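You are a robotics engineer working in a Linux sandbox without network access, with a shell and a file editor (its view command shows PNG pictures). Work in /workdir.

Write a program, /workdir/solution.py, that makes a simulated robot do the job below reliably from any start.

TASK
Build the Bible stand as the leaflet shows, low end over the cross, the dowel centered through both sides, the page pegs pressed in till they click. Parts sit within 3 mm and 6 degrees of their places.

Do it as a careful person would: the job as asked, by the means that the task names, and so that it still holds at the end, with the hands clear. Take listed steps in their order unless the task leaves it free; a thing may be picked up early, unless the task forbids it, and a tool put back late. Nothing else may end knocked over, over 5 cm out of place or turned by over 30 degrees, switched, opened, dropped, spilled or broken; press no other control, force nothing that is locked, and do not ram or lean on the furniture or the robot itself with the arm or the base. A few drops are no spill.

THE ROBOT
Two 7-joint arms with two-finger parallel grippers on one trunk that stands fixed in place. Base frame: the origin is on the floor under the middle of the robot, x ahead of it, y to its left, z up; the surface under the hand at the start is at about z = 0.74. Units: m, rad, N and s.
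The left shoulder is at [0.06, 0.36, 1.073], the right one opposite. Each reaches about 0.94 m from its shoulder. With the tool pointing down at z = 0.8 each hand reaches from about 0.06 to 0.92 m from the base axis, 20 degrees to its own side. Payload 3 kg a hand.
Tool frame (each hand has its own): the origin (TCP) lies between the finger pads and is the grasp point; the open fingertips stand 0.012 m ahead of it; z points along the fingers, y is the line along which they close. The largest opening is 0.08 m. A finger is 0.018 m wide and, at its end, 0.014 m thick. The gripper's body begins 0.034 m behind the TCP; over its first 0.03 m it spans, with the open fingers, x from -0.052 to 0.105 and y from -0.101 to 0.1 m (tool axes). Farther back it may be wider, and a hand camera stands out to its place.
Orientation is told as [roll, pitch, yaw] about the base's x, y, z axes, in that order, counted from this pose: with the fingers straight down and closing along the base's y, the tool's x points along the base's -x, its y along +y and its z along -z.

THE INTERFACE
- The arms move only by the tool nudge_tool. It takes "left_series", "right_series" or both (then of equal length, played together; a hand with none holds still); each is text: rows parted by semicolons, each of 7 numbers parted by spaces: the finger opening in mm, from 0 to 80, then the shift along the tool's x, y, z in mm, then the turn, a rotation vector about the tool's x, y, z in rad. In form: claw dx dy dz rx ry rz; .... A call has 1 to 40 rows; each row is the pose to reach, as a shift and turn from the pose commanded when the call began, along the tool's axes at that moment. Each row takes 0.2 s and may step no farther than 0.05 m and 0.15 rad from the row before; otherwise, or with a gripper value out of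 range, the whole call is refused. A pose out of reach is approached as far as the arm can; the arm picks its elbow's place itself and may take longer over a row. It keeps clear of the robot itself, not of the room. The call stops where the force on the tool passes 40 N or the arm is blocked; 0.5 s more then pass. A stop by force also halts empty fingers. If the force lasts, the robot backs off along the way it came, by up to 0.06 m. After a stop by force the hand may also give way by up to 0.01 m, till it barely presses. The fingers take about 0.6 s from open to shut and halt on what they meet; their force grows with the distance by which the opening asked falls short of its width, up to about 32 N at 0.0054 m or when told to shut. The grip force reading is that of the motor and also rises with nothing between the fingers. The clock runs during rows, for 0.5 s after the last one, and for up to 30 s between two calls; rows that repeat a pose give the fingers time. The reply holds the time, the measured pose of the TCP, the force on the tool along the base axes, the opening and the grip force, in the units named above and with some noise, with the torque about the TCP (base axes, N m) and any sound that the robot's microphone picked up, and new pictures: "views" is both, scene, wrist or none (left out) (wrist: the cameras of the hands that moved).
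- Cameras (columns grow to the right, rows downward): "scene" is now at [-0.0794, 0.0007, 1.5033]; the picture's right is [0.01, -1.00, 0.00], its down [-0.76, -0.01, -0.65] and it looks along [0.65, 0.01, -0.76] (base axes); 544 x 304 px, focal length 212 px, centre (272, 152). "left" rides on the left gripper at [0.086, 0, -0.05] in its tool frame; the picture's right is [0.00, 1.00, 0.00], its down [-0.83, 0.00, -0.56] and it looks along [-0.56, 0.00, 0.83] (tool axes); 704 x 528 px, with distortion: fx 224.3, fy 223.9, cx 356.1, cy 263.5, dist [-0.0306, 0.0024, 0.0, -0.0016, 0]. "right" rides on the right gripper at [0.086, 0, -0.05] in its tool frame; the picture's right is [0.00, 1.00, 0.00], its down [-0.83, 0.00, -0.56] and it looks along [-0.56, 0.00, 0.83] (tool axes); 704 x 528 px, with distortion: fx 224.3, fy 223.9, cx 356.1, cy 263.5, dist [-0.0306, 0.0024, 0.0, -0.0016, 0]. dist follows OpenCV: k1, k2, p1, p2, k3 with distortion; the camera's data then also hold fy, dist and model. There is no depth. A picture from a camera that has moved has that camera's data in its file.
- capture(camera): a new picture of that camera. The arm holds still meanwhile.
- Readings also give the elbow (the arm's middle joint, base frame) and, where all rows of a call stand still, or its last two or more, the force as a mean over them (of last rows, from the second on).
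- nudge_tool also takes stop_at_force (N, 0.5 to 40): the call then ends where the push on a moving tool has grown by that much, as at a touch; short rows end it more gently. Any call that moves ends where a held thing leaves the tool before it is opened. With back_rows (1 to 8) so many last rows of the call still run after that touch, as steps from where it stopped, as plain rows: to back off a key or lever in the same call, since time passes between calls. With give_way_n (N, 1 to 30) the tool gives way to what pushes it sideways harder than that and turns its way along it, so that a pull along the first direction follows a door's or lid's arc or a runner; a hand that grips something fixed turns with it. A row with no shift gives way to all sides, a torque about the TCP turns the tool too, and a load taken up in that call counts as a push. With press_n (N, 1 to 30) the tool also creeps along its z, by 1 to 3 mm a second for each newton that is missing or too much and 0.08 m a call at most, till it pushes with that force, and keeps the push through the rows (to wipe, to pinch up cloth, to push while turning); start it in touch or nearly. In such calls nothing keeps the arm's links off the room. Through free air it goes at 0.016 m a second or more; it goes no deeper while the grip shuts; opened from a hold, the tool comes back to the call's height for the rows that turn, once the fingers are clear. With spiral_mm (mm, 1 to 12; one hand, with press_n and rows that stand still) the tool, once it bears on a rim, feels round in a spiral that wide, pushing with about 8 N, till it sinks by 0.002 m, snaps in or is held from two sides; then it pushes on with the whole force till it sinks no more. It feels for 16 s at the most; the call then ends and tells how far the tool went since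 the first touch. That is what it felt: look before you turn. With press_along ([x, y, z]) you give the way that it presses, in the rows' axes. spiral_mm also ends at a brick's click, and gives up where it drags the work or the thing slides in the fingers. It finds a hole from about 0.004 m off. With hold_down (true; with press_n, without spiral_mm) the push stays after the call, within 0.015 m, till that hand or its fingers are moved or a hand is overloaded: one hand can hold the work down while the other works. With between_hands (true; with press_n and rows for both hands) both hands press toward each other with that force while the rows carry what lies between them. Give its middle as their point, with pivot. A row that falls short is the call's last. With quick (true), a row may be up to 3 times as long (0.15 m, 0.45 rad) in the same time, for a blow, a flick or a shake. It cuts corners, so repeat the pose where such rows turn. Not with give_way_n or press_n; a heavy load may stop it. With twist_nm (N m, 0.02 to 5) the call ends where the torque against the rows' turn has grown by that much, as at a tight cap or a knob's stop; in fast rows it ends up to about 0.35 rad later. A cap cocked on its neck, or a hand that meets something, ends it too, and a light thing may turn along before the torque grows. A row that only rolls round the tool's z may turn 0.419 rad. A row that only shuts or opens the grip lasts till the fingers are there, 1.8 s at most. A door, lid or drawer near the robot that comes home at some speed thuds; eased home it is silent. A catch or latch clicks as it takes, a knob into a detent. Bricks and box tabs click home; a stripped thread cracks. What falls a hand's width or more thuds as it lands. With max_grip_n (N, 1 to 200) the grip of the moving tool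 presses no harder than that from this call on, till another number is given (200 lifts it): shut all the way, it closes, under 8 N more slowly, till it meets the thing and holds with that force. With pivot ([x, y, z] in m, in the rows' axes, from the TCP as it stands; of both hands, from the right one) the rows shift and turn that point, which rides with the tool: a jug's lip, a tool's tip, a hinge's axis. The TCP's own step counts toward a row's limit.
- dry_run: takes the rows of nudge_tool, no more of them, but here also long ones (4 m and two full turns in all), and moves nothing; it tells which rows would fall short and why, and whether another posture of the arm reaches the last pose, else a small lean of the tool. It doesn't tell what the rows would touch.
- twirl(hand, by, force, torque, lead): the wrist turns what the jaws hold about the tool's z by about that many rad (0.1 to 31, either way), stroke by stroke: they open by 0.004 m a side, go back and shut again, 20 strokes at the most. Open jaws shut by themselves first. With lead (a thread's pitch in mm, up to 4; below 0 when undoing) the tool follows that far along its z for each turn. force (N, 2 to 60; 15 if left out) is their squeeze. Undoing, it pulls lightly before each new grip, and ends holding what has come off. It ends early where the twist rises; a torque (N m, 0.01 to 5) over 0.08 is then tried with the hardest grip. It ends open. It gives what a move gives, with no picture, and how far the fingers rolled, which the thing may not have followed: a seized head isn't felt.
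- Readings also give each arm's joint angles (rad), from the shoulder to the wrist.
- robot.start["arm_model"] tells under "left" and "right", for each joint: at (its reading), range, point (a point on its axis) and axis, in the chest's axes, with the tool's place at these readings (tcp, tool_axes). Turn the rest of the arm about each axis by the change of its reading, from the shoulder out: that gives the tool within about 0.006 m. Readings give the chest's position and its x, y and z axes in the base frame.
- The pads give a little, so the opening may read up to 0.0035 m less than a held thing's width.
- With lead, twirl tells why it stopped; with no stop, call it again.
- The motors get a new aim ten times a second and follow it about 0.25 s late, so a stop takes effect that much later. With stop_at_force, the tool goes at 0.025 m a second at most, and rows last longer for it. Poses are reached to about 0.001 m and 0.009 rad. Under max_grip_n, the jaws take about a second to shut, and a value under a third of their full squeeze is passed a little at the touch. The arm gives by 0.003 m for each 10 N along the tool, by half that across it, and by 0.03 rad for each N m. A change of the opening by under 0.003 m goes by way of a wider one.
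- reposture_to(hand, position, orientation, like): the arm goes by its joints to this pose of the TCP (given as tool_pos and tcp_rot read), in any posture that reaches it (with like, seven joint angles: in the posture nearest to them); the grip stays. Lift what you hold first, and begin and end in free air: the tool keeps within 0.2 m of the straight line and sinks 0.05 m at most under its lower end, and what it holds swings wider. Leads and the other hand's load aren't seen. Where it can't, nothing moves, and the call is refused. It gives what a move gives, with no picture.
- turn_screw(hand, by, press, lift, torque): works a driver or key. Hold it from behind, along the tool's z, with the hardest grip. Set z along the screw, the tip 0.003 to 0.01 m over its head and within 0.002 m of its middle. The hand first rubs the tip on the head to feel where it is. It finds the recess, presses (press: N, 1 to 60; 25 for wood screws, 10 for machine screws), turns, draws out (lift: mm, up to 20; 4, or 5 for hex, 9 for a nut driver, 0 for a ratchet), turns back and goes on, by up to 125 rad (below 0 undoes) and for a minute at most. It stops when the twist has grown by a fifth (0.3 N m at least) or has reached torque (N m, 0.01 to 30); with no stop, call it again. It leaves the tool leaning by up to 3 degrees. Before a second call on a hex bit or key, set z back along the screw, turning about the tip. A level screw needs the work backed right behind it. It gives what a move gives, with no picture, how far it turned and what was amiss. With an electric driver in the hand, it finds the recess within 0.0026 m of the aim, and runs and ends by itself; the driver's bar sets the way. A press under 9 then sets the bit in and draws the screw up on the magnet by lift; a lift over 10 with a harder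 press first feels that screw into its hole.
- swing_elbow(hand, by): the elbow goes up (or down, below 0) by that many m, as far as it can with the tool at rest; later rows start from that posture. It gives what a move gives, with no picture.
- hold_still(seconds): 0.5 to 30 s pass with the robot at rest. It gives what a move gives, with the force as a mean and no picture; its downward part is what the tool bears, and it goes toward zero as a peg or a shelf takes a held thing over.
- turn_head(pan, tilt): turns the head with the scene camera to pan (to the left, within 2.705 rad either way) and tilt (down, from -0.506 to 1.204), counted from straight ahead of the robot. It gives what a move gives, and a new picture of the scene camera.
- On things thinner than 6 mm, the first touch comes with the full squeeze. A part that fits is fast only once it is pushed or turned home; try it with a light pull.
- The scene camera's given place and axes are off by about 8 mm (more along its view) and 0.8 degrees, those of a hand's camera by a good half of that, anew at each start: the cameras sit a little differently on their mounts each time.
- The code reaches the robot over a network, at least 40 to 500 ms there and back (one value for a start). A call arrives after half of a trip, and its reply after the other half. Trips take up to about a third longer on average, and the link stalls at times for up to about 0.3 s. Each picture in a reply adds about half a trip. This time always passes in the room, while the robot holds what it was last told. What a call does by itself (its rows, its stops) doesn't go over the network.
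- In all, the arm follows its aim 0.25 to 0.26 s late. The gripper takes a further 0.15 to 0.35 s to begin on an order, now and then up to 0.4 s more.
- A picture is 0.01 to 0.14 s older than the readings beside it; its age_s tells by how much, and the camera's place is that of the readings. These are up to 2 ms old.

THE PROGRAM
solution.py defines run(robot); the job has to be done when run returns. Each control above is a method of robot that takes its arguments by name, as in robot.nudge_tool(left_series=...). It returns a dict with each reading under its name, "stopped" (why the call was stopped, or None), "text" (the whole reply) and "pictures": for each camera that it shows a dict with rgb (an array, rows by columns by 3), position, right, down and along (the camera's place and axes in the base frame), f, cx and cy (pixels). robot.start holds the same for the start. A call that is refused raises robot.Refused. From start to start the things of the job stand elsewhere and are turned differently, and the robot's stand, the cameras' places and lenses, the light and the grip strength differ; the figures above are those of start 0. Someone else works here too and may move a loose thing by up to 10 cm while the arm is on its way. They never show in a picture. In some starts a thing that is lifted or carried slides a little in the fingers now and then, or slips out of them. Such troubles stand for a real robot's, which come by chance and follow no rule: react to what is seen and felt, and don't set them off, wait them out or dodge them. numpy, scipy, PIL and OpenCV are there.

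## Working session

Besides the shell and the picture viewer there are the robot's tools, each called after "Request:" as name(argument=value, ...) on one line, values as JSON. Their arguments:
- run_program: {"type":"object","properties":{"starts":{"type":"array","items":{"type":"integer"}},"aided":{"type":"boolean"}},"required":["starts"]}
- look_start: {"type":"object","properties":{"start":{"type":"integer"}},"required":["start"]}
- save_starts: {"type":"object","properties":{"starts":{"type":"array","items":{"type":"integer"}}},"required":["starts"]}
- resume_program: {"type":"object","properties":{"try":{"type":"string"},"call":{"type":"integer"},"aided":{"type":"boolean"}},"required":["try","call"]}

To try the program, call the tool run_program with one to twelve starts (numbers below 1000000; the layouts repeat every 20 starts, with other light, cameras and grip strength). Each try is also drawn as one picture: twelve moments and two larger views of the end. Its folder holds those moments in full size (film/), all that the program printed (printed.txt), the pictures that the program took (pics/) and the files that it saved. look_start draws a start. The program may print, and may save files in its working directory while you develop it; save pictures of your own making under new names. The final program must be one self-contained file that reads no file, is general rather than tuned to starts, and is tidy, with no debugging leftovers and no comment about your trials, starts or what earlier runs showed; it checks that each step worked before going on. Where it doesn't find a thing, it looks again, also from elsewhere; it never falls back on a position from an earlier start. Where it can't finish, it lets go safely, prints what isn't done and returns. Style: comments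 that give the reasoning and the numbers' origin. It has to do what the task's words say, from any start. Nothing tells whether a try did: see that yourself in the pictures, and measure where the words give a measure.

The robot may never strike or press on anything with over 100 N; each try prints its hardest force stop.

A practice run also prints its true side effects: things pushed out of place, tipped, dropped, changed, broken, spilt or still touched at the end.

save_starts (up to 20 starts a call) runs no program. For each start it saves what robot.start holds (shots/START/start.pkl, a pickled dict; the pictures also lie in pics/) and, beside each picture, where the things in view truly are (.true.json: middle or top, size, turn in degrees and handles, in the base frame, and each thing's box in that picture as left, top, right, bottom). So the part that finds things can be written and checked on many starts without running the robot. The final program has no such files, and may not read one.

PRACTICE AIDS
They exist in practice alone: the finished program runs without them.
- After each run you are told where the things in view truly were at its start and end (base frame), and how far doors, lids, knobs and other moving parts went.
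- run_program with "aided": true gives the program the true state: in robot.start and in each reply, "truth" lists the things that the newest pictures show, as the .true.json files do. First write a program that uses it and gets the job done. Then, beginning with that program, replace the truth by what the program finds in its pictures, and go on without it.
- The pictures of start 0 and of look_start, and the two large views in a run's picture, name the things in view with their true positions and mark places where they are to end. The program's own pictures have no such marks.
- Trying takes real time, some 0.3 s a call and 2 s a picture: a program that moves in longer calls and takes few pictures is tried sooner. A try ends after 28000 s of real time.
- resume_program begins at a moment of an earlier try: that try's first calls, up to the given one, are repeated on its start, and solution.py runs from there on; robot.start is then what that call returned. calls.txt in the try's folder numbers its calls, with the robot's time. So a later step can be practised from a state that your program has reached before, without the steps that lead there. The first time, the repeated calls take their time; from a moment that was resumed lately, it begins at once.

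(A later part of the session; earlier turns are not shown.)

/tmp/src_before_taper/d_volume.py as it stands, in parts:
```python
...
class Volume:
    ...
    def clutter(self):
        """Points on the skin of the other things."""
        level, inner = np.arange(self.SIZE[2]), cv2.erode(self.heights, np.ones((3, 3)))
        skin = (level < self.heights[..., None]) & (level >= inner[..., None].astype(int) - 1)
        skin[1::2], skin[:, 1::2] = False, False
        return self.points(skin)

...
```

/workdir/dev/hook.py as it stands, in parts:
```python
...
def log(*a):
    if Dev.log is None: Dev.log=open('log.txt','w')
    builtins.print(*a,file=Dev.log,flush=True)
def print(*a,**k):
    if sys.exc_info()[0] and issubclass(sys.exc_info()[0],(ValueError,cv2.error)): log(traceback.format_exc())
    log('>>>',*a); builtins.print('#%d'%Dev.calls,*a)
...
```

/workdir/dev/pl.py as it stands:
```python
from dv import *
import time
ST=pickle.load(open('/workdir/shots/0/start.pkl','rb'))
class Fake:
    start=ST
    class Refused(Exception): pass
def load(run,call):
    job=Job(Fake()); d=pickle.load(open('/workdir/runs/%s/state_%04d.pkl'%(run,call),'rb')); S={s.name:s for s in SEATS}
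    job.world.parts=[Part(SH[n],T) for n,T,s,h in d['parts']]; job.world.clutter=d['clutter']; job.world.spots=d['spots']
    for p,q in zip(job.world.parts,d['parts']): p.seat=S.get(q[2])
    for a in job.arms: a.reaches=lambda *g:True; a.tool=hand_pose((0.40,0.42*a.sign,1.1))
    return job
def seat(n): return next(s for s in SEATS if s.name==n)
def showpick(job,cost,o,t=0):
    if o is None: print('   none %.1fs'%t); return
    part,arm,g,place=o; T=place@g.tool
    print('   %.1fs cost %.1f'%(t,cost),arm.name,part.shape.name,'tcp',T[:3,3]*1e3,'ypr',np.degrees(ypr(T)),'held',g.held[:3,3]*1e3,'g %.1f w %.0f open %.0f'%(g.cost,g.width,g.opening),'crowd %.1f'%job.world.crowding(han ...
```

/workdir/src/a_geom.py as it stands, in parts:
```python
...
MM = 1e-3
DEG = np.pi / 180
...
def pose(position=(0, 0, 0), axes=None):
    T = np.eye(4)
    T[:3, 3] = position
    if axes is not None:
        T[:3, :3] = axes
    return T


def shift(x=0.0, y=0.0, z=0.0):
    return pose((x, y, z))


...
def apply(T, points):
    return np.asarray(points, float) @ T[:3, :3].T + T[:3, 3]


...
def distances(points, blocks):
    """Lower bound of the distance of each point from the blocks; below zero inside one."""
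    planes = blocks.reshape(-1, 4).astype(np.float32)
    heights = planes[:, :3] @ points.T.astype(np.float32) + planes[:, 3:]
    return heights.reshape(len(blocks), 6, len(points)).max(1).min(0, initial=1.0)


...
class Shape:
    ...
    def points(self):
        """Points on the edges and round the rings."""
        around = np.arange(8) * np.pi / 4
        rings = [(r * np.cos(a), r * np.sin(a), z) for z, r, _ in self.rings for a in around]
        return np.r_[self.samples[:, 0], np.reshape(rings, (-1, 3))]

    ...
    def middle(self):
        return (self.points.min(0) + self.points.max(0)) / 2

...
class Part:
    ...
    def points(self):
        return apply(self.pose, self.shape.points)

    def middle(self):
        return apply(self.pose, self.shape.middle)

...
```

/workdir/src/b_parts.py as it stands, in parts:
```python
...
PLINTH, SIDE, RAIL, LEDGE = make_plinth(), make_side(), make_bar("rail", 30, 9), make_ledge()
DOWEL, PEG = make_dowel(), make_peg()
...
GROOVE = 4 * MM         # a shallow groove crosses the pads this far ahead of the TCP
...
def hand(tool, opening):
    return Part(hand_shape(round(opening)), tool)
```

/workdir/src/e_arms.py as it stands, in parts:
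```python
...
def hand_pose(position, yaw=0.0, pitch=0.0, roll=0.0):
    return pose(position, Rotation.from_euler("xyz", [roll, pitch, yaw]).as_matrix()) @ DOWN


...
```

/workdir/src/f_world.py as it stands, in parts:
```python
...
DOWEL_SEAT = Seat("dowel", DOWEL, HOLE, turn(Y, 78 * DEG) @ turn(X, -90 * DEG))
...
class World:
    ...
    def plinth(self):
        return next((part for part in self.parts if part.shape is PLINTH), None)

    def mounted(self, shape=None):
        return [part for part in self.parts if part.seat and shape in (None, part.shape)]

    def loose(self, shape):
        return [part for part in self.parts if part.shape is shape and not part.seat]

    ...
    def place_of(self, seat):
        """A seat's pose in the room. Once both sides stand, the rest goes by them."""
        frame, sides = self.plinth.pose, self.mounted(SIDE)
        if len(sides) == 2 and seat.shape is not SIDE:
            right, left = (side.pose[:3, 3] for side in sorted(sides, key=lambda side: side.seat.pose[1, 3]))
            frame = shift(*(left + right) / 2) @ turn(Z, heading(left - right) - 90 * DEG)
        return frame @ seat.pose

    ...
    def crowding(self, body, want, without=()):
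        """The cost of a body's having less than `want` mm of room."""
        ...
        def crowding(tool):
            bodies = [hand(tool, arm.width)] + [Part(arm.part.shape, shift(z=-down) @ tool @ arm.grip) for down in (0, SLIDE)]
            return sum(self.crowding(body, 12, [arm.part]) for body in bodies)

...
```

```bash
cd /workdir/dev; cat > t54.py <<'EOF'
from pl import *
for run in sorted(glob.glob('/workdir/runs/024_*')):
    c=[int(l.split('call ')[1].split(',')[0]) for l in open(run+'/log.txt') if l.startswith('== dowel')][0]
    job=load(run.split('/')[-1],c); w=job.world; dowel=w.loose(DOWEL)[0]; out=[]
    for at in (-46,-20,-5):
        dowel.pose=w.place_of(DOWEL_SEAT)@shift(z=at*MM); step=np.clip(-at,-26,26)
        tool=dowel.pose@hand_pose((-17-step/2-at)*MM*Z,pitch=-90*DEG)@shift(z=-GROOVE); h=hand(tool,22)
        near=w.clutter[np.linalg.norm(w.clutter-h.middle(),axis=1)<0.2]; d=distances(apply(inv(h.pose),near),h.shape.blocks)
        out.append('%.1f room %.0f at %s'%(w.crowding(h,1,[dowel,*w.mounted(SIDE)]),d.min()*1e3,(near[d.argmin()]*1e3).round()))
    print(run[-10:],'plinth',(w.plinth.pose[:2,3]*1e3).round(),out,'hand xmax %.0f'%(1e3*h.points()[h.points()[:,2]<1.0,0].max()))
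EOF
python3 t54.py
```

```text
24_start14 plinth [528.  34.] ['14.6 room -18 at [636.  12. 867.]', '14.6 room -18 at [636.  12. 867.]', '14.5 room -18 at [636.  18. 867.]'] hand xmax 658
24_start22 plinth [505. -34.] ['0.0 room 12 at [648. -36. 846.]', '0.0 room 12 at [648. -36. 846.]', '0.0 room 12 at [648. -36. 846.]'] hand xmax 635
24_start26 plinth [528. -62.] ['0.0 room 14 at [ 678. -108.  843.]', '0.0 room 14 at [ 678. -108.  843.]', '0.0 room 14 at [678. -96. 843.]'] hand xmax 660
24_start30 plinth [633.  -8.] ['16.9 room -20 at [732. -36. 870.]', '18.1 room -21 at [732. -30. 870.]', '13.9 room -17 at [738. -18. 867.]'] hand xmax 764
24_start39 plinth [586.  82.] ['1.6 room -5 at [696.  36. 855.]', '0.0 room -2 at [696.  36. 852.]', '0.0 room 1 at [690.  24. 924.]'] hand xmax 715
24_start41 plinth [581.  -1.] ['0.0 room 3 at [714. -54. 852.]', '0.0 room 6 at [690.  18. 922.]', '0.0 room 3 at [684.  30. 924.]'] hand xmax 710
24_start43 plinth [568. -67.] ['0.0 room 15 at [714. -54. 843.]', '0.0 room 15 at [714. -54. 843.]', '0.0 room 8 at [702. -48. 849.]'] hand xmax 699
24_start44 plinth [589.  79.] ['8.5 room -12 at [696.  66. 861.]', '11.5 room -15 at [696.  66. 864.]', '18.7 room -22 at [690.  66. 870.]'] hand xmax 721
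24_start47 plinth [564. -92.] ['13.3 room -16 at [ 672. -126.  867.]', '14.9 room -18 at [ 666. -120.  867.]', '16.4 room -19 at [ 666. -114.  870.]'] hand xmax 693
24_start49 plinth [515.  -9.] ['0.0 room 3 at [642. -72. 852.]', '0.0 room 6 at [642. -72. 849.]', '0.0 room 12 at [642. -66. 906.]'] hand xmax 644
24_start51 plinth [ 620. -107.] ['0.0 room 6 at [ 762. -138.  849.]', '0.0 room 6 at [ 762. -138.  849.]', '0.0 room 9 at [ 762. -138.  849.]'] hand xmax 753
024_start8 plinth [565. -57.] ['0.0 room 28 at [696. -36. 900.]', '0.0 room 28 at [696. -36. 900.]', '0.0 room 24 at [720. -54. 837.]'] hand xmax 693
```

```bash
cd /workdir && wc -l src/* && cat src/a_geom* src/b_parts*
```

```text
  268 src/a_geom.py
  128 src/b_parts.py
  200 src/c_vision.py
  159 src/d_volume.py
  227 src/e_arms.py
  279 src/f_world.py
  285 src/g_plan.py
  387 src/h_task.py
 1933 total
import heapq
from functools import cache, cached_property
from itertools import product

import cv2
import numpy as np
from numpy.linalg import inv
from scipy.optimize import least_squares
from scipy.spatial.transform import Rotation

MM = 1e-3
DEG = np.pi / 180
TABLE = 0.74
X, Y, Z = np.eye(3)


class Trouble(Exception):
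    """A step did not work out."""


# --------------------------------------------------------------------------
# Poses are 4 x 4 matrices.
# --------------------------------------------------------------------------

def pose(position=(0, 0, 0), axes=None):
    T = np.eye(4)
    T[:3, 3] = position
    if axes is not None:
        T[:3, :3] = axes
    return T


def shift(x=0.0, y=0.0, z=0.0):
    return pose((x, y, z))


def turn(axis, angle):
    return pose(axes=cv2.Rodrigues(np.asarray(axis, float) * angle)[0])


def twist(six):
    """The pose given by a shift and a rotation vector."""
    return pose(six[:3], cv2.Rodrigues(np.asarray(six[3:], float))[0])


def untwist(T):
    return np.r_[T[:3, 3], Rotation.from_matrix(T[:3, :3]).as_rotvec()]


def apply(T, points):
    return np.asarray(points, float) @ T[:3, :3].T + T[:3, 3]


def unit(v):
    return v / (np.linalg.norm(v, axis=-1, keepdims=True) + 1e-12)


def heading(v):
    return np.arctan2(v[1], v[0])


def wrap(angle):
    return (angle + np.pi) % (2 * np.pi) - np.pi


def apart(A, B):
    """Distance and angle between two poses."""
    d = untwist(inv(A) @ B)
    return np.linalg.norm(d[:3]), np.linalg.norm(d[3:])


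def frame_of(position, z, x):
    """The pose with this z axis whose x axis comes nearest to `x`."""
    z = unit(z)
    y = unit(np.cross(z, x))
    return pose(position, np.c_[np.cross(y, z), y, z])


# --------------------------------------------------------------------------
# Shapes: edges to look for, and convex blocks that hide things and may be hit.
# A block is six planes (outward normal, offset).
# --------------------------------------------------------------------------

def block(x0, x1, y0, y1, z0, z1, rise=0.0):
    """A box in mm; its top is z1 at x0 and climbs by `rise` per unit of x."""
    k = np.hypot(1, rise)
    planes = np.array([[-1, 0, 0, x0], [1, 0, 0, -x1], [0, -1, 0, y0], [0, 1, 0, -y1], [0, 0, -1, z0],
                       [-rise / k, 0, 1 / k, (rise * x0 - z1) / k]], float)
    return planes * [1, 1, 1, MM]


def placed(blocks, T):
    return np.asarray(blocks) @ inv(T)


def distances(points, blocks):
    """Lower bound of the distance of each point from the blocks; below zero inside one."""
    planes = blocks.reshape(-1, 4).astype(np.float32)
    heights = planes[:, :3] @ points.T.astype(np.float32) + planes[:, 3:]
    return heights.reshape(len(blocks), 6, len(points)).max(1).min(0, initial=1.0)


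def clearance(points, blocks):
    return distances(points, blocks).min(initial=1.0)


def free_share(eye, points, blocks, slack=0.4 * MM):
    """How much of the way from the eye to each point is clear of the blocks (grazing by `slack` is free)."""
    start = (blocks[..., :3] @ eye + blocks[..., 3] + slack)[..., None]
    rate = blocks[..., :3] @ (points - eye).T
    cut = -start / np.where(np.abs(rate) < 1e-12, 1e-12, rate)
    enter = np.where(rate < 0, cut, 0).max(1)
    leave = np.where(rate >= 0, cut, 1).min(1)
    return np.where(enter < leave, enter, 1).min(0, initial=1)


def hidden(eye, points, blocks, slack=0.4 * MM):
    return free_share(eye, points, blocks, slack) < 1


class Shape:
    """Edge samples of a part in its own frame. Sizes are given in mm."""

    def __init__(self, name, blocks, rounding=0.0):
        self.name, self.blocks, self.rounding = name, np.array(blocks), rounding * MM
        self.samples = np.zeros((0, 4, 3))      # point, tangent, the normals of its two faces
        self.labels = []
        self.rings = np.zeros((0, 3))           # turned parts: height, radius, slope of the outline
        self.symmetries = [np.eye(4)]           # the turns that leave it as it is

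    def line(self, a, b, n1, n2, label, step=3.0):
        a, b = np.array(a, float), np.array(b, float)
        length = np.linalg.norm(b - a)
        if length < 4:
            return
        # 1.5 mm from the corners, where edges run together in the picture.
        share = np.linspace(1.5, length - 1.5, max(3, round(length / step))) / length
        rows = [[(a + (b - a) * s) * MM, (b - a) / length, n1, n2] for s in share]
        self.samples = np.concatenate([self.samples, rows])
        self.labels += [label] * len(rows)

    def loop(self, corners, normal, label, step=3.0):
        """A mark or an opening on one face."""
        for i, a in enumerate(corners):
            self.line(a, corners[(i + 1) % len(corners)], normal, normal, f"{label}{i}", step)

    def circle(self, centre, radius, normal, label, rim=False, count=20):
        """The mouth of a hole, or with `rim` the end of a cylinder."""
        u = unit(np.cross(normal, [0.3, 0.5, 0.8]))
        v = np.cross(normal, u)
        for a in np.arange(count) * 2 * np.pi / count:
            out = u * np.cos(a) + v * np.sin(a)
            row = [(centre + radius * out) * MM, np.cross(normal, out), normal, out if rim else normal]
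            self.samples = np.concatenate([self.samples, [row]])
            self.labels.append(label)

    def board(self, outline, thickness, step=3.0):
        """A board cut to an anticlockwise (x, z) outline, with y across it."""
        P = np.array([[x, 0, z] for x, z in outline], float)
        normals = [np.cross(Y, unit(b - a)) for a, b in zip(P, np.roll(P, -1, 0))]
        h = Y * thickness / 2
        for i, (a, b) in enumerate(zip(P, np.roll(P, -1, 0))):
            self.line(a + h, b + h, normals[i], Y, f"e{i}", step)
            self.line(b - h, a - h, normals[i], -Y, f"e{i}", step)
            self.line(a - h, a + h, normals[i], normals[i - 1], f"c{i}", 1.5)

    @cached_property
    def points(self):
        """Points on the edges and round the rings."""
        around = np.arange(8) * np.pi / 4
        rings = [(r * np.cos(a), r * np.sin(a), z) for z, r, _ in self.rings for a in around]
        return np.r_[self.samples[:, 0], np.reshape(rings, (-1, 3))]

    @cached_property
    def middle(self):
        return (self.points.min(0) + self.points.max(0)) / 2

    @cached_property
    def radius(self):
        return np.linalg.norm(self.points - self.middle, axis=1).max()

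    @cached_property
    def probes(self):
        """Points spread evenly inside the shape, 3 to 8 mm outside it, and along its edges."""
        low, high = self.points.min(0) - 8 * MM, self.points.max(0) + 8 * MM
        points = low + (high - low) * (np.arange(4000)[:, None] * [0.8191725, 0.6710436, 0.5497005] % 1)
        gap = distances(points, self.blocks)
        return points[gap < -0.3 * MM][:90], points[gap > 3 * MM][:60], self.points[::1 + len(self.points) // 90]

    @cached_property
    def levers(self):
        """About how far its ends lie from each of its axes."""
        variance = self.probes[0].var(0)
        return 1.7 * np.sqrt(variance.sum() - variance)

    @property
    def turned(self):
        return len(self.rings) > 0

    def edges(self, eye):
        """Points and tangents of the edges that face an eye (in the part's frame), and their labels."""
        point, tangent, n1, n2 = self.samples.transpose(1, 0, 2)
        look = unit(eye - point)
        facing = np.array([(look * n1).sum(1), (look * n2).sum(1)])
        # A rounded edge shows in its middle if both faces are seen, else where the line of sight touches it.
        middle, square = unit(n1 + n2), (n1 * n2).sum(1, keepdims=True)
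        touch = unit(np.cross(tangent, look))
        touch *= np.sign((touch * middle).sum(1, keepdims=True))
        out = np.where(facing.min(0)[:, None] > 0.05, middle, touch)
        convex = (np.cross(n1, n2) * tangent).sum(1, keepdims=True) > 0.1
        point = point + convex * self.rounding * (out - (n1 + n2) / (1 + square))
        # A turned part is smooth, so its rims show only where they are its outline.
        keep = (facing.max(0) > 0.12) & ~(self.turned & (facing.min(0) > 0.14))
        point, tangent, labels = point[keep], tangent[keep], np.array(self.labels)[keep]
        if not self.turned:
            keep = ~hidden(eye, point, self.blocks)
            return point[keep], tangent[keep], labels[keep]
        # The outline of a turned part is where the line of sight touches each ring.
        z, r, slope = self.rings.T
        cos = (r + slope * (eye[2] - z)) / max(np.hypot(eye[0], eye[1]), 1e-6)
        seen = np.abs(cos) < 0.95
        for side in (-1, 1):
            a = heading(eye) + side * np.arccos(cos[seen])
            out = np.c_[np.cos(a), np.sin(a), 0 * a]
            point = np.r_[point, out * r[seen, None] + Z * z[seen, None]]
            tangent = np.r_[tangent, unit(out * slope[seen, None] + Z)]
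            labels = np.r_[labels, ["outline"] * seen.sum()]
        keep = ~hidden(eye, point, self.blocks, slack=1.5 * MM)
        return point[keep], tangent[keep], labels[keep]


class Part:
    """A shape in a pose; `seat` is set once it is mounted."""

    def __init__(self, shape, place):
        self.shape, self.pose, self.seat = shape, place, None

    def blocks(self):
        return placed(self.shape.blocks, self.pose)

    def points(self):
        return apply(self.pose, self.shape.points)

    def middle(self):
        return apply(self.pose, self.shape.middle)

    def propped(self):
        """Whether a flat board lies on something else than the table."""
        return self.middle()[2] > TABLE + self.shape.points[:, 1].max() + 2.5 * MM

    def gap(self, other, enough=1.0):
        """How near the two come to each other; below zero if they overlap. Beyond `enough`, a lower bound will do."""
        T = inv(self.pose) @ other.pose
        rough = clearance(apply(T, [other.shape.middle]), self.shape.blocks) - other.shape.radius
        if rough > enough:
            return rough
        return min(clearance(apply(T, other.shape.points), self.shape.blocks),
                   clearance(apply(inv(T), self.shape.points), other.shape.blocks))

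    def twins(self):
        """The poses that mean the same. Of a turned part, the first has its x axis pointing down."""
        T = frame_of(self.pose[:3, 3], self.pose[:3, 2], 0.02 * X - Z) if self.shape.turned else self.pose
        return [T @ S for S in self.shape.symmetries]

    def twin(self, near):
        """The one of them that is turned most like another pose."""
        T = max(self.twins(), key=lambda T: (T * near)[:3, :3].sum())
        return frame_of(T[:3, 3], T[:3, 2], near[:3, 0]) if self.shape.turned else T


# --------------------------------------------------------------------------
# The kit, in mm, measured in close pictures.
# --------------------------------------------------------------------------

SLOT_Y = 65.0           # the sides stand this far from the middle of the plinth
TAB = 13.5              # the tab under a side
NOTCHES = (-58.0, -18.0, 20.0, 58.0)    # along a side: the ledge's, then the three rails'
NOTCH_DEPTH = 18.0      # under the sloped edge
LAP = 14.0              # depth of the notches in a rail and in the ledge
HOLE = np.array([36.0, 0.0, 33.5])      # the dowel's hole in a side
PEG_Y = 40.0            # the holes in the ledge
PIN = 10.0


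def slope_top(x):
    """Height of a side's sloped edge over its shoulders."""
    return 80.6 + 0.6 * x


def make_plinth():
    """Origin in the middle of the top, x away from the cross."""
    s = Shape("plinth", [block(-80, 80, -100, 100, -22, 0)], 2.0)
    s.board([(-80, -22), (80, -22), (80, 0), (-80, 0)], 200, step=4)
    for y in (-SLOT_Y, SLOT_Y):
        s.loop([(x, y + dy, -0.3) for x, dy in ((-45.6, -5), (45.6, -5), (45.6, 5), (-45.6, 5))], Z, f"slot{y:+.0f}_")
    half = [(-70.8, 2.6), (-47.5, 2.6), (-47.5, 11.7), (-42.3, 11.7), (-42.3, 2.6), (-33.5, 2.6)]
    s.loop([(x, y, 0.3) for x, y in half] + [(x, -y, 0.3) for x, y in half[::-1]], Z, "cross", step=1.5)
    return s


def make_side():
    """Origin between the shoulders, x toward the high end."""
    outline = [(-75, 0), (-45, 0), (-45, -TAB), (45, -TAB), (45, 0), (75, 0), (75, slope_top(75))]
    blocks, right = [block(-45, 45, -4.5, 4.5, -TAB, 1)], 75
    for x in NOTCHES[::-1]:
        half = 6.35 if x == NOTCHES[0] else 4.85
        a, b, floor = x + half, x - half, slope_top(x) - NOTCH_DEPTH
        outline += [(a, slope_top(a)), (a, floor), (b, floor), (b, slope_top(b))]
        blocks += [block(a, right, -4.5, 4.5, 0, slope_top(a), 0.6), block(b - 1, a + 1, -4.5, 4.5, 0, floor)]
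        right = b
    s = Shape("side", blocks + [block(-75, right, -4.5, 4.5, 0, slope_top(-75), 0.6)], 0.8)
    s.board(outline + [(-75, slope_top(-75))], 9)
    for side in (-1, 1):
        s.circle(HOLE + side * 4.5 * Y, 5.6, side * Y, "hole")
    return s


def make_bar(name, height, thickness):
    """A rail or the ledge. Origin in the middle of the top, x along it."""
    h, low, lap = thickness / 2, -height, LAP - height
    s = Shape(name, [block(-100, 100, -h, h, lap, 0)] +
              [block(a, b, -h, h, low, lap + 1) for a, b in ((-100, -70.2), (-59.8, 59.8), (70.2, 100))], 0.8)
    s.board([(-100, low), (-70.2, low), (-70.2, lap), (-59.8, lap), (-59.8, low), (59.8, low), (59.8, lap),
             (70.2, lap), (70.2, low), (100, low), (100, 0), (-100, 0)], thickness, step=4)
    s.height, s.thickness = height, thickness
    s.symmetries.append(turn(Z, np.pi))
    return s


def make_ledge():
    s = make_bar("ledge", 54, 12)
    for x in (-PEG_Y, PEG_Y):
        s.circle(X * x, 3.3, Z, f"hole{x:+.0f}")
    return s


def make_dowel():
    """Origin in the middle, z along it."""
    s = Shape("dowel", [block(-5, 5, -5, 5, -90, 90)])
    taper = [(end * z, r, -0.45 * end) for end in (-1, 1) for z, r in ((87.8, 4.7), (88.5, 4.4), (89.2, 4.1))]
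    s.rings = np.array([(z, 5, 0) for z in np.linspace(-85, 85, 58)] + taper) * [MM, MM, 1]
    for end in (-1, 1):
        s.circle(Z * 90 * end, 3.7, Z * end, f"end{end}", rim=True, count=32)
    s.symmetries = [turn(Z, a * DEG) @ turn(X, flip) for a in range(0, 360, 8) for flip in (0, np.pi)]
    return s


def make_peg():
    """Origin at the shoulder over the pin, z toward the knob."""
    s = Shape("peg", [block(-5.7, 5.7, -5.7, 5.7, 0, 25), block(-2.2, 2.2, -2.2, 2.2, -PIN, 1)])
    s.rings = np.array([(z * MM, 5.75 * MM, 0) for z in np.linspace(1.5, 15, 10)] +
                       [(z * MM, 2.25 * MM, 0) for z in np.linspace(-8, -1.5, 6)] +
                       [(z * MM, 5.75 * MM, 0) for z in (21.5, 22.5)])
    s.circle(Z * 0.0, 5.75, -Z, "shoulder", rim=True, count=16)
    s.circle(Z * -PIN, 1.6, -Z, "tip", rim=True, count=10)
    s.circle(Z * 24.3, 5.0, Z, "top", rim=True, count=16)
    s.symmetries = [turn(Z, a * DEG) for a in range(0, 360, 15)]
    return s


PLINTH, SIDE, RAIL, LEDGE = make_plinth(), make_side(), make_bar("rail", 30, 9), make_ledge()
DOWEL, PEG = make_dowel(), make_peg()


# --------------------------------------------------------------------------
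# The hand, in its tool frame: the given sizes, filled in from pictures of it.
# --------------------------------------------------------------------------

DOWN = pose(axes=np.diag([-1.0, 1.0, -1.0]))    # the tool at roll = pitch = yaw = 0
LENS = pose((0.086, 0, -0.05), [[0, -0.8268, -0.5625], [1, 0, 0], [0, -0.5625, 0.8268]])
LENS_ELEVATION = np.arctan2(0.8268, 0.5625)     # how far below the horizon the camera then looks
CAMERA_BOXES = [3, 4]
GROOVE = 4 * MM         # a shallow groove crosses the pads this far ahead of the TCP
FINGERTIP = 11.5 * MM   # ahead of the TCP
FINGER = 9 * MM         # half its width


@cache
def hand_shape(opening):
    """Boxes in mm: body, flange, rear box, camera, its stalk, wrist, then each finger in four steps."""
    boxes = [(-22, 22, -103, 103, -108, -34), (-31, 31, -35, 35, -110, -60), (-53, -25, -18, 18, -82, -42),
             (74, 112, -16, 16, -84, -47), (30, 85, -6, 6, -98, -72), (-46, 46, -92, 92, -150, -108),
             (-48, 48, -48, 48, -260, -150)]
    h = opening / 2
    for x, inner, outer, z0, z1 in ((9, 0, 14.5, -7, 11.5), (10, 5, 20, -14, -7), (10.5, 9, 24, -19, -14),
                                    (11, 12, 26.5, -34, -19)):
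        boxes += [(-x, x, h + inner, h + outer, z0, z1), (-x, x, -h - outer, -h - inner, z0, z1)]
    s = Shape("hand", [block(*box) for box in boxes])
    corners = np.array([[*product(box[:2], box[2:4], box[4:])] for box in boxes])
    s.points = MM * np.concatenate([np.linspace(box[i], box[i + k], 2 + int(np.abs(box[i + k] - box[i]).max() / 20))
                                    for box in corners for i in range(8) for k in (1, 2, 4) if not i & k])
    return s


def hand(tool, opening):
    return Part(hand_shape(round(opening)), tool)
```

```bash
cd /workdir && cat src/c_vision*
```

```text
# --------------------------------------------------------------------------
# Seeing: the known shapes are fitted to the edges in the pictures.
# --------------------------------------------------------------------------

class View:
    """A picture, the pose of its camera, and what of the hands is in its way."""

    def __init__(self, picture, nominal, mount, blockers):
        self.nominal, self.eye, self.blockers = nominal, nominal @ mount, blockers
        self.focal = np.array([picture["f"], picture.get("fy", picture["f"])])
        self.centre = np.array([picture["cx"], picture["cy"]]) - 0.5     # given from the corner of a pixel
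        self.dist = np.array(picture.get("dist", np.zeros(5)), float)
        self.rgb = np.ascontiguousarray(picture["rgb"], np.uint8)
        self.image = cv2.GaussianBlur(self.rgb.astype(np.float32), (0, 0), 0.6)

    def pixels(self, points):
        """Pixels of points in the camera's frame, by OpenCV's lens model."""
        depth = np.maximum(points[..., 2], 1e-3)
        x, y = np.clip(points[..., 0] / depth, -2.2, 2.2), np.clip(points[..., 1] / depth, -2.2, 2.2)
        k1, k2, p1, p2, k3 = self.dist
        r2 = x * x + y * y
        g = 1 + r2 * (k1 + r2 * (k2 + r2 * k3))
        return np.stack([x * g + 2 * p1 * x * y + p2 * (r2 + 2 * x * x),
                         y * g + p1 * (r2 + 2 * y * y) + 2 * p2 * x * y], -1) * self.focal + self.centre

    def project(self, points):
        return self.pixels(apply(inv(self.eye), points))

    def rays(self, uv):
        """Directions in the camera's frame."""
        flat = (np.asarray(uv, float).reshape(-1, 1, 2) - self.centre) / self.focal
        flat = cv2.undistortPointsIter(flat, np.eye(3), self.dist, None, None, (cv2.TERM_CRITERIA_COUNT, 10, 0))[:, 0]
        return unit(np.c_[flat, np.ones(len(flat))])

    def depths(self, blocks, step):
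        """How far each pixel sees before one of the blocks, 2 m at most; worked out in squares of `step` pixels."""
        rows, columns = self.rgb.shape[:2]
        uv = np.stack(np.meshgrid(np.arange(step / 2, columns, step), np.arange(step / 2, rows, step)), -1)
        rays = self.rays(uv)
        shares = free_share(self.eye[:3, 3], apply(self.eye, 2 * rays / rays[:, 2:]), blocks)
        return cv2.resize(2 * shares.reshape(uv.shape[:2]).astype(np.float32), (columns, rows), interpolation=cv2.INTER_NEAREST)

    def free(self):
        """The pixels that no hand covers, with 8 pixels to spare."""
        return cv2.erode(self.depths(self.blockers, 8), np.ones((17, 17))) == 2

    def inside(self, uv, margin=5):
        rows, columns = self.image.shape[:2]
        return ((uv > margin) & (uv < [columns - margin, rows - margin])).all(-1)

    def edge_strength(self, uv, normal, reach):
        """Colour change per pixel along each normal, in half pixels from -reach to reach, and the brightness."""
        steps = np.arange(-2 * reach - 1, 2 * reach + 2) * 0.5
        along = normal[:, ::-1] * [1, -1]
        colour = 0
        for t in (-1.2, 0, 1.2):
            at = ((uv + t * along)[:, None] + steps[:, None] * normal[:, None]).astype(np.float32)
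            colour += cv2.remap(self.image, at, None, cv2.INTER_CUBIC, borderMode=cv2.BORDER_REPLICATE) / 3
        return np.linalg.norm(colour[:, 2:] - colour[:, :-2], axis=2), colour[:, 1:-1].mean(2)


class Sight:
    """One shape in one view. `place(x)` is its pose, and `eye(x)` the camera's, for the unknowns x."""

    def __init__(self, view, shape, place, blockers=(), eye=None):
        self.view, self.shape, self.place = view, shape, place
        self.eye = eye or (lambda x: view.eye)
        self.blockers = np.concatenate([view.blockers, np.reshape(blockers, (-1, 6, 4))])

    def measure(self, x, reach):
        """For the visible edge samples: how they move with x, and the edges found within `reach` pixels."""
        T, eye = self.place(x), self.eye(x)
        point, tangent, label = self.shape.edges(apply(inv(T), eye[:3, 3]))
        to_camera = inv(eye) @ T
        seen = apply(to_camera, point)
        uv = self.view.pixels(seen)
        along = self.view.pixels(apply(to_camera, point + MM * tangent)) - uv
        # Nearer than 4 cm, the 0.3 mm that a shape may be off come to 2 pixels.
        keep = self.view.inside(uv) & (np.linalg.norm(along, axis=1) > 0.2) & (np.linalg.norm(seen, axis=1) > 0.04)
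        keep[keep] = ~hidden(eye[:3, 3], apply(T, point[keep]), self.blockers, slack=-0.7 * MM)
        self.uv, self.label, point = uv[keep], label[keep], point[keep]
        self.point = point
        self.normal = unit(along[keep])[:, ::-1] * [1, -1]
        if not keep.any():
            return np.zeros((0, len(x))), np.zeros((0, 4 * reach + 1)), np.zeros((0, 4 * reach + 1))
        moved = [self.view.pixels(apply(inv(self.eye(x + d)) @ self.place(x + d), point)) for d in 1e-5 * np.eye(len(x))]
        rates = ((np.array(moved) - self.uv) * self.normal).sum(2).T / 1e-5
        return (rates, *self.view.edge_strength(self.uv, self.normal, reach))


def find_peaks(strength, brightness):
    """Place (pixels from the middle) and quality (0 to 1) of each peak of the edge strength."""
    left, mid, right = strength[:, :-2], strength[:, 1:-1], strength[:, 2:]
    fine = 0.5 * (left - right) / np.minimum(left - 2 * mid + right, -1e-6)
    place = (np.arange(mid.shape[1]) - mid.shape[1] // 2 + np.clip(fine, -0.5, 0.5)) * 0.5
    # Grain and wood figure give about 1.5 levels a pixel, more where it is bright.
    floor = 2.5 + 0.03 * brightness[:, 1:-1]
    return place, np.where((mid > left) & (mid >= right), mid ** 2 / (mid ** 2 + floor ** 2), 0)


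class Fit:
    """Finds the unknowns x that lay the sights' edges on the pictures' edges.

    `spread` is the standard deviation of x known beforehand. A random search over
    that range picks the right edges, then least squares gives a fraction of a pixel.
    `support` is the share of the visible edge length that was found.
    """

    def __init__(self, sights, spread, search=True):
        self.sights, self.spread = sights, np.array(spread, float)
        self.x = np.zeros(len(self.spread))
        self.support, self.count, self.error = 0.0, 0, self.spread
        if not self.measure(2):
            return
        if search:
            self.search()
        for width in (1.5, 0.8, 0.6):
            if self.measure(4):
                self.refine(width)

    def measure(self, reach):
        self.rates, strength, brightness = map(np.concatenate, zip(*(s.measure(self.x, reach) for s in self.sights)))
        self.count = len(self.rates)
        if self.count >= 8:
            self.place, self.quality = find_peaks(strength, brightness)
        return self.count >= 8

    def search(self):
        reach = int(np.clip(2.5 * np.percentile(np.linalg.norm(self.rates * self.spread, axis=1), 97) + 2, 4, 40))
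        self.measure(reach)
        random = np.random.default_rng(0)
        loose = inv(self.rates.T @ self.rates / self.count + np.diag(0.05 / self.spread ** 2))
        # Some 350 samples will do, if the few that tell a thing no other tells (a rail's ends) are among them.
        worth = 3 + ((self.rates @ loose) * self.rates).sum(1)
        some = random.random(self.count) < 350 * worth / worth.sum()
        rates, quality = self.rates[some], np.pad(self.quality[some], ((0, 0), (6, 6)))
        row, middle = np.arange(len(rates)), quality.shape[1] // 2
        # Later rounds try near the best guesses, in steps shaped by what moves the edges.
        step = np.linalg.cholesky(inv(rates.T @ rates / len(rates) + np.diag(4 / self.spread ** 2)))
        guesses = random.normal(size=(4000, len(self.x))) * self.spread
        for width in (max(reach / 8, 1.5), max(reach / 14, 1.1), 1.0, 0.7):
            blur = np.exp(-0.5 * (np.arange(-15, 16) * 0.5 / width) ** 2)
            table = np.minimum(cv2.filter2D(quality, -1, blur[None], borderType=cv2.BORDER_CONSTANT), 1)
            index = np.clip(np.rint(2 * guesses @ rates.T).astype(int) + middle, 0, 2 * middle)
            score = table[row, index].mean(1) - 0.004 * ((guesses / self.spread) ** 2).sum(1)
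            best = guesses[np.argsort(-score)[:60]]
            near = np.repeat(best, 40, 0)
            guesses = np.r_[best, near + 0.8 * width * random.normal(size=near.shape) @ step.T]
        self.x = self.x + best[0]

    def refine(self, width):
        row, step = np.arange(self.count), np.zeros(len(self.x))
        for _ in range(6):
            miss = self.place - (self.rates @ step)[:, None]
            weight = self.quality * np.exp(-0.5 * (miss / width) ** 2)
            pick = weight.argmax(1)
            self.miss, self.weight = miss[row, pick], weight[row, pick]
            # Neighbouring samples err together, so each counts as if good to 1 pixel only.
            normal = (self.rates.T * self.weight) @ self.rates + np.diag(1 / self.spread ** 2)
            pull = self.rates.T @ (self.weight * self.miss) - (self.x + step) / self.spread ** 2
            step = step + np.linalg.solve(normal, pull)
        self.x = self.x + step
        self.covariance = np.linalg.inv(normal)
        self.error = np.sqrt(np.diag(self.covariance))
        self.support = self.weight.mean()


def calibrate(views):
    """How a hand's camera sits on its mount, from points matched between its pictures.

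    The two rays to one point must meet. The views are turned far against each other,
    which tells all six numbers of the mount to about 0.2 mm and 0.5 mrad.
    """
    sift = cv2.SIFT_create(contrastThreshold=0.015, enable_precise_upscale=True)
    features = []
    for view in views:
        points, marks = sift.detectAndCompute(cv2.cvtColor(view.rgb, cv2.COLOR_RGB2GRAY), view.free().astype(np.uint8))
        features.append((view.rays(cv2.KeyPoint_convert(points)), marks) if len(points) > 1 else None)
    pairs = [(i, j, features[i][0][a.queryIdx], features[j][0][a.trainIdx])
             for i in range(len(views)) for j in range(i) if features[i] and features[j]
             for a, b in cv2.BFMatcher().knnMatch(features[i][1], features[j][1], k=2) if a.distance < 0.75 * b.distance]
    if len(pairs) < 50:
        raise Trouble("the pictures have too little in common to check the camera")
    first, second, ray1, ray2 = map(np.array, zip(*pairs))
    nominal = np.array([view.nominal for view in views])

    def misses(x, keep):
        eyes = nominal @ twist(x)
        a, b = eyes[first[keep]], eyes[second[keep]]
        u, v = np.einsum("nij,nj->ni", a[:, :3, :3], ray1[keep]), np.einsum("nij,nj->ni", b[:, :3, :3], ray2[keep])
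        across_u, across_v = np.cross(a[:, :3, 3] - b[:, :3, 3], u), np.cross(a[:, :3, 3] - b[:, :3, 3], v)
        return views[0].focal[0] * (u * across_v).sum(1) / np.sqrt((across_u ** 2 + across_v ** 2).sum(1))

    x = np.zeros(6)
    for pixels in (10, 3, 1.2):
        keep = np.abs(misses(x, slice(None))) < pixels
        x = least_squares(misses, x, loss="cauchy", f_scale=pixels / 3, x_scale=0.01, args=(keep,)).x
    return twist(x)
```

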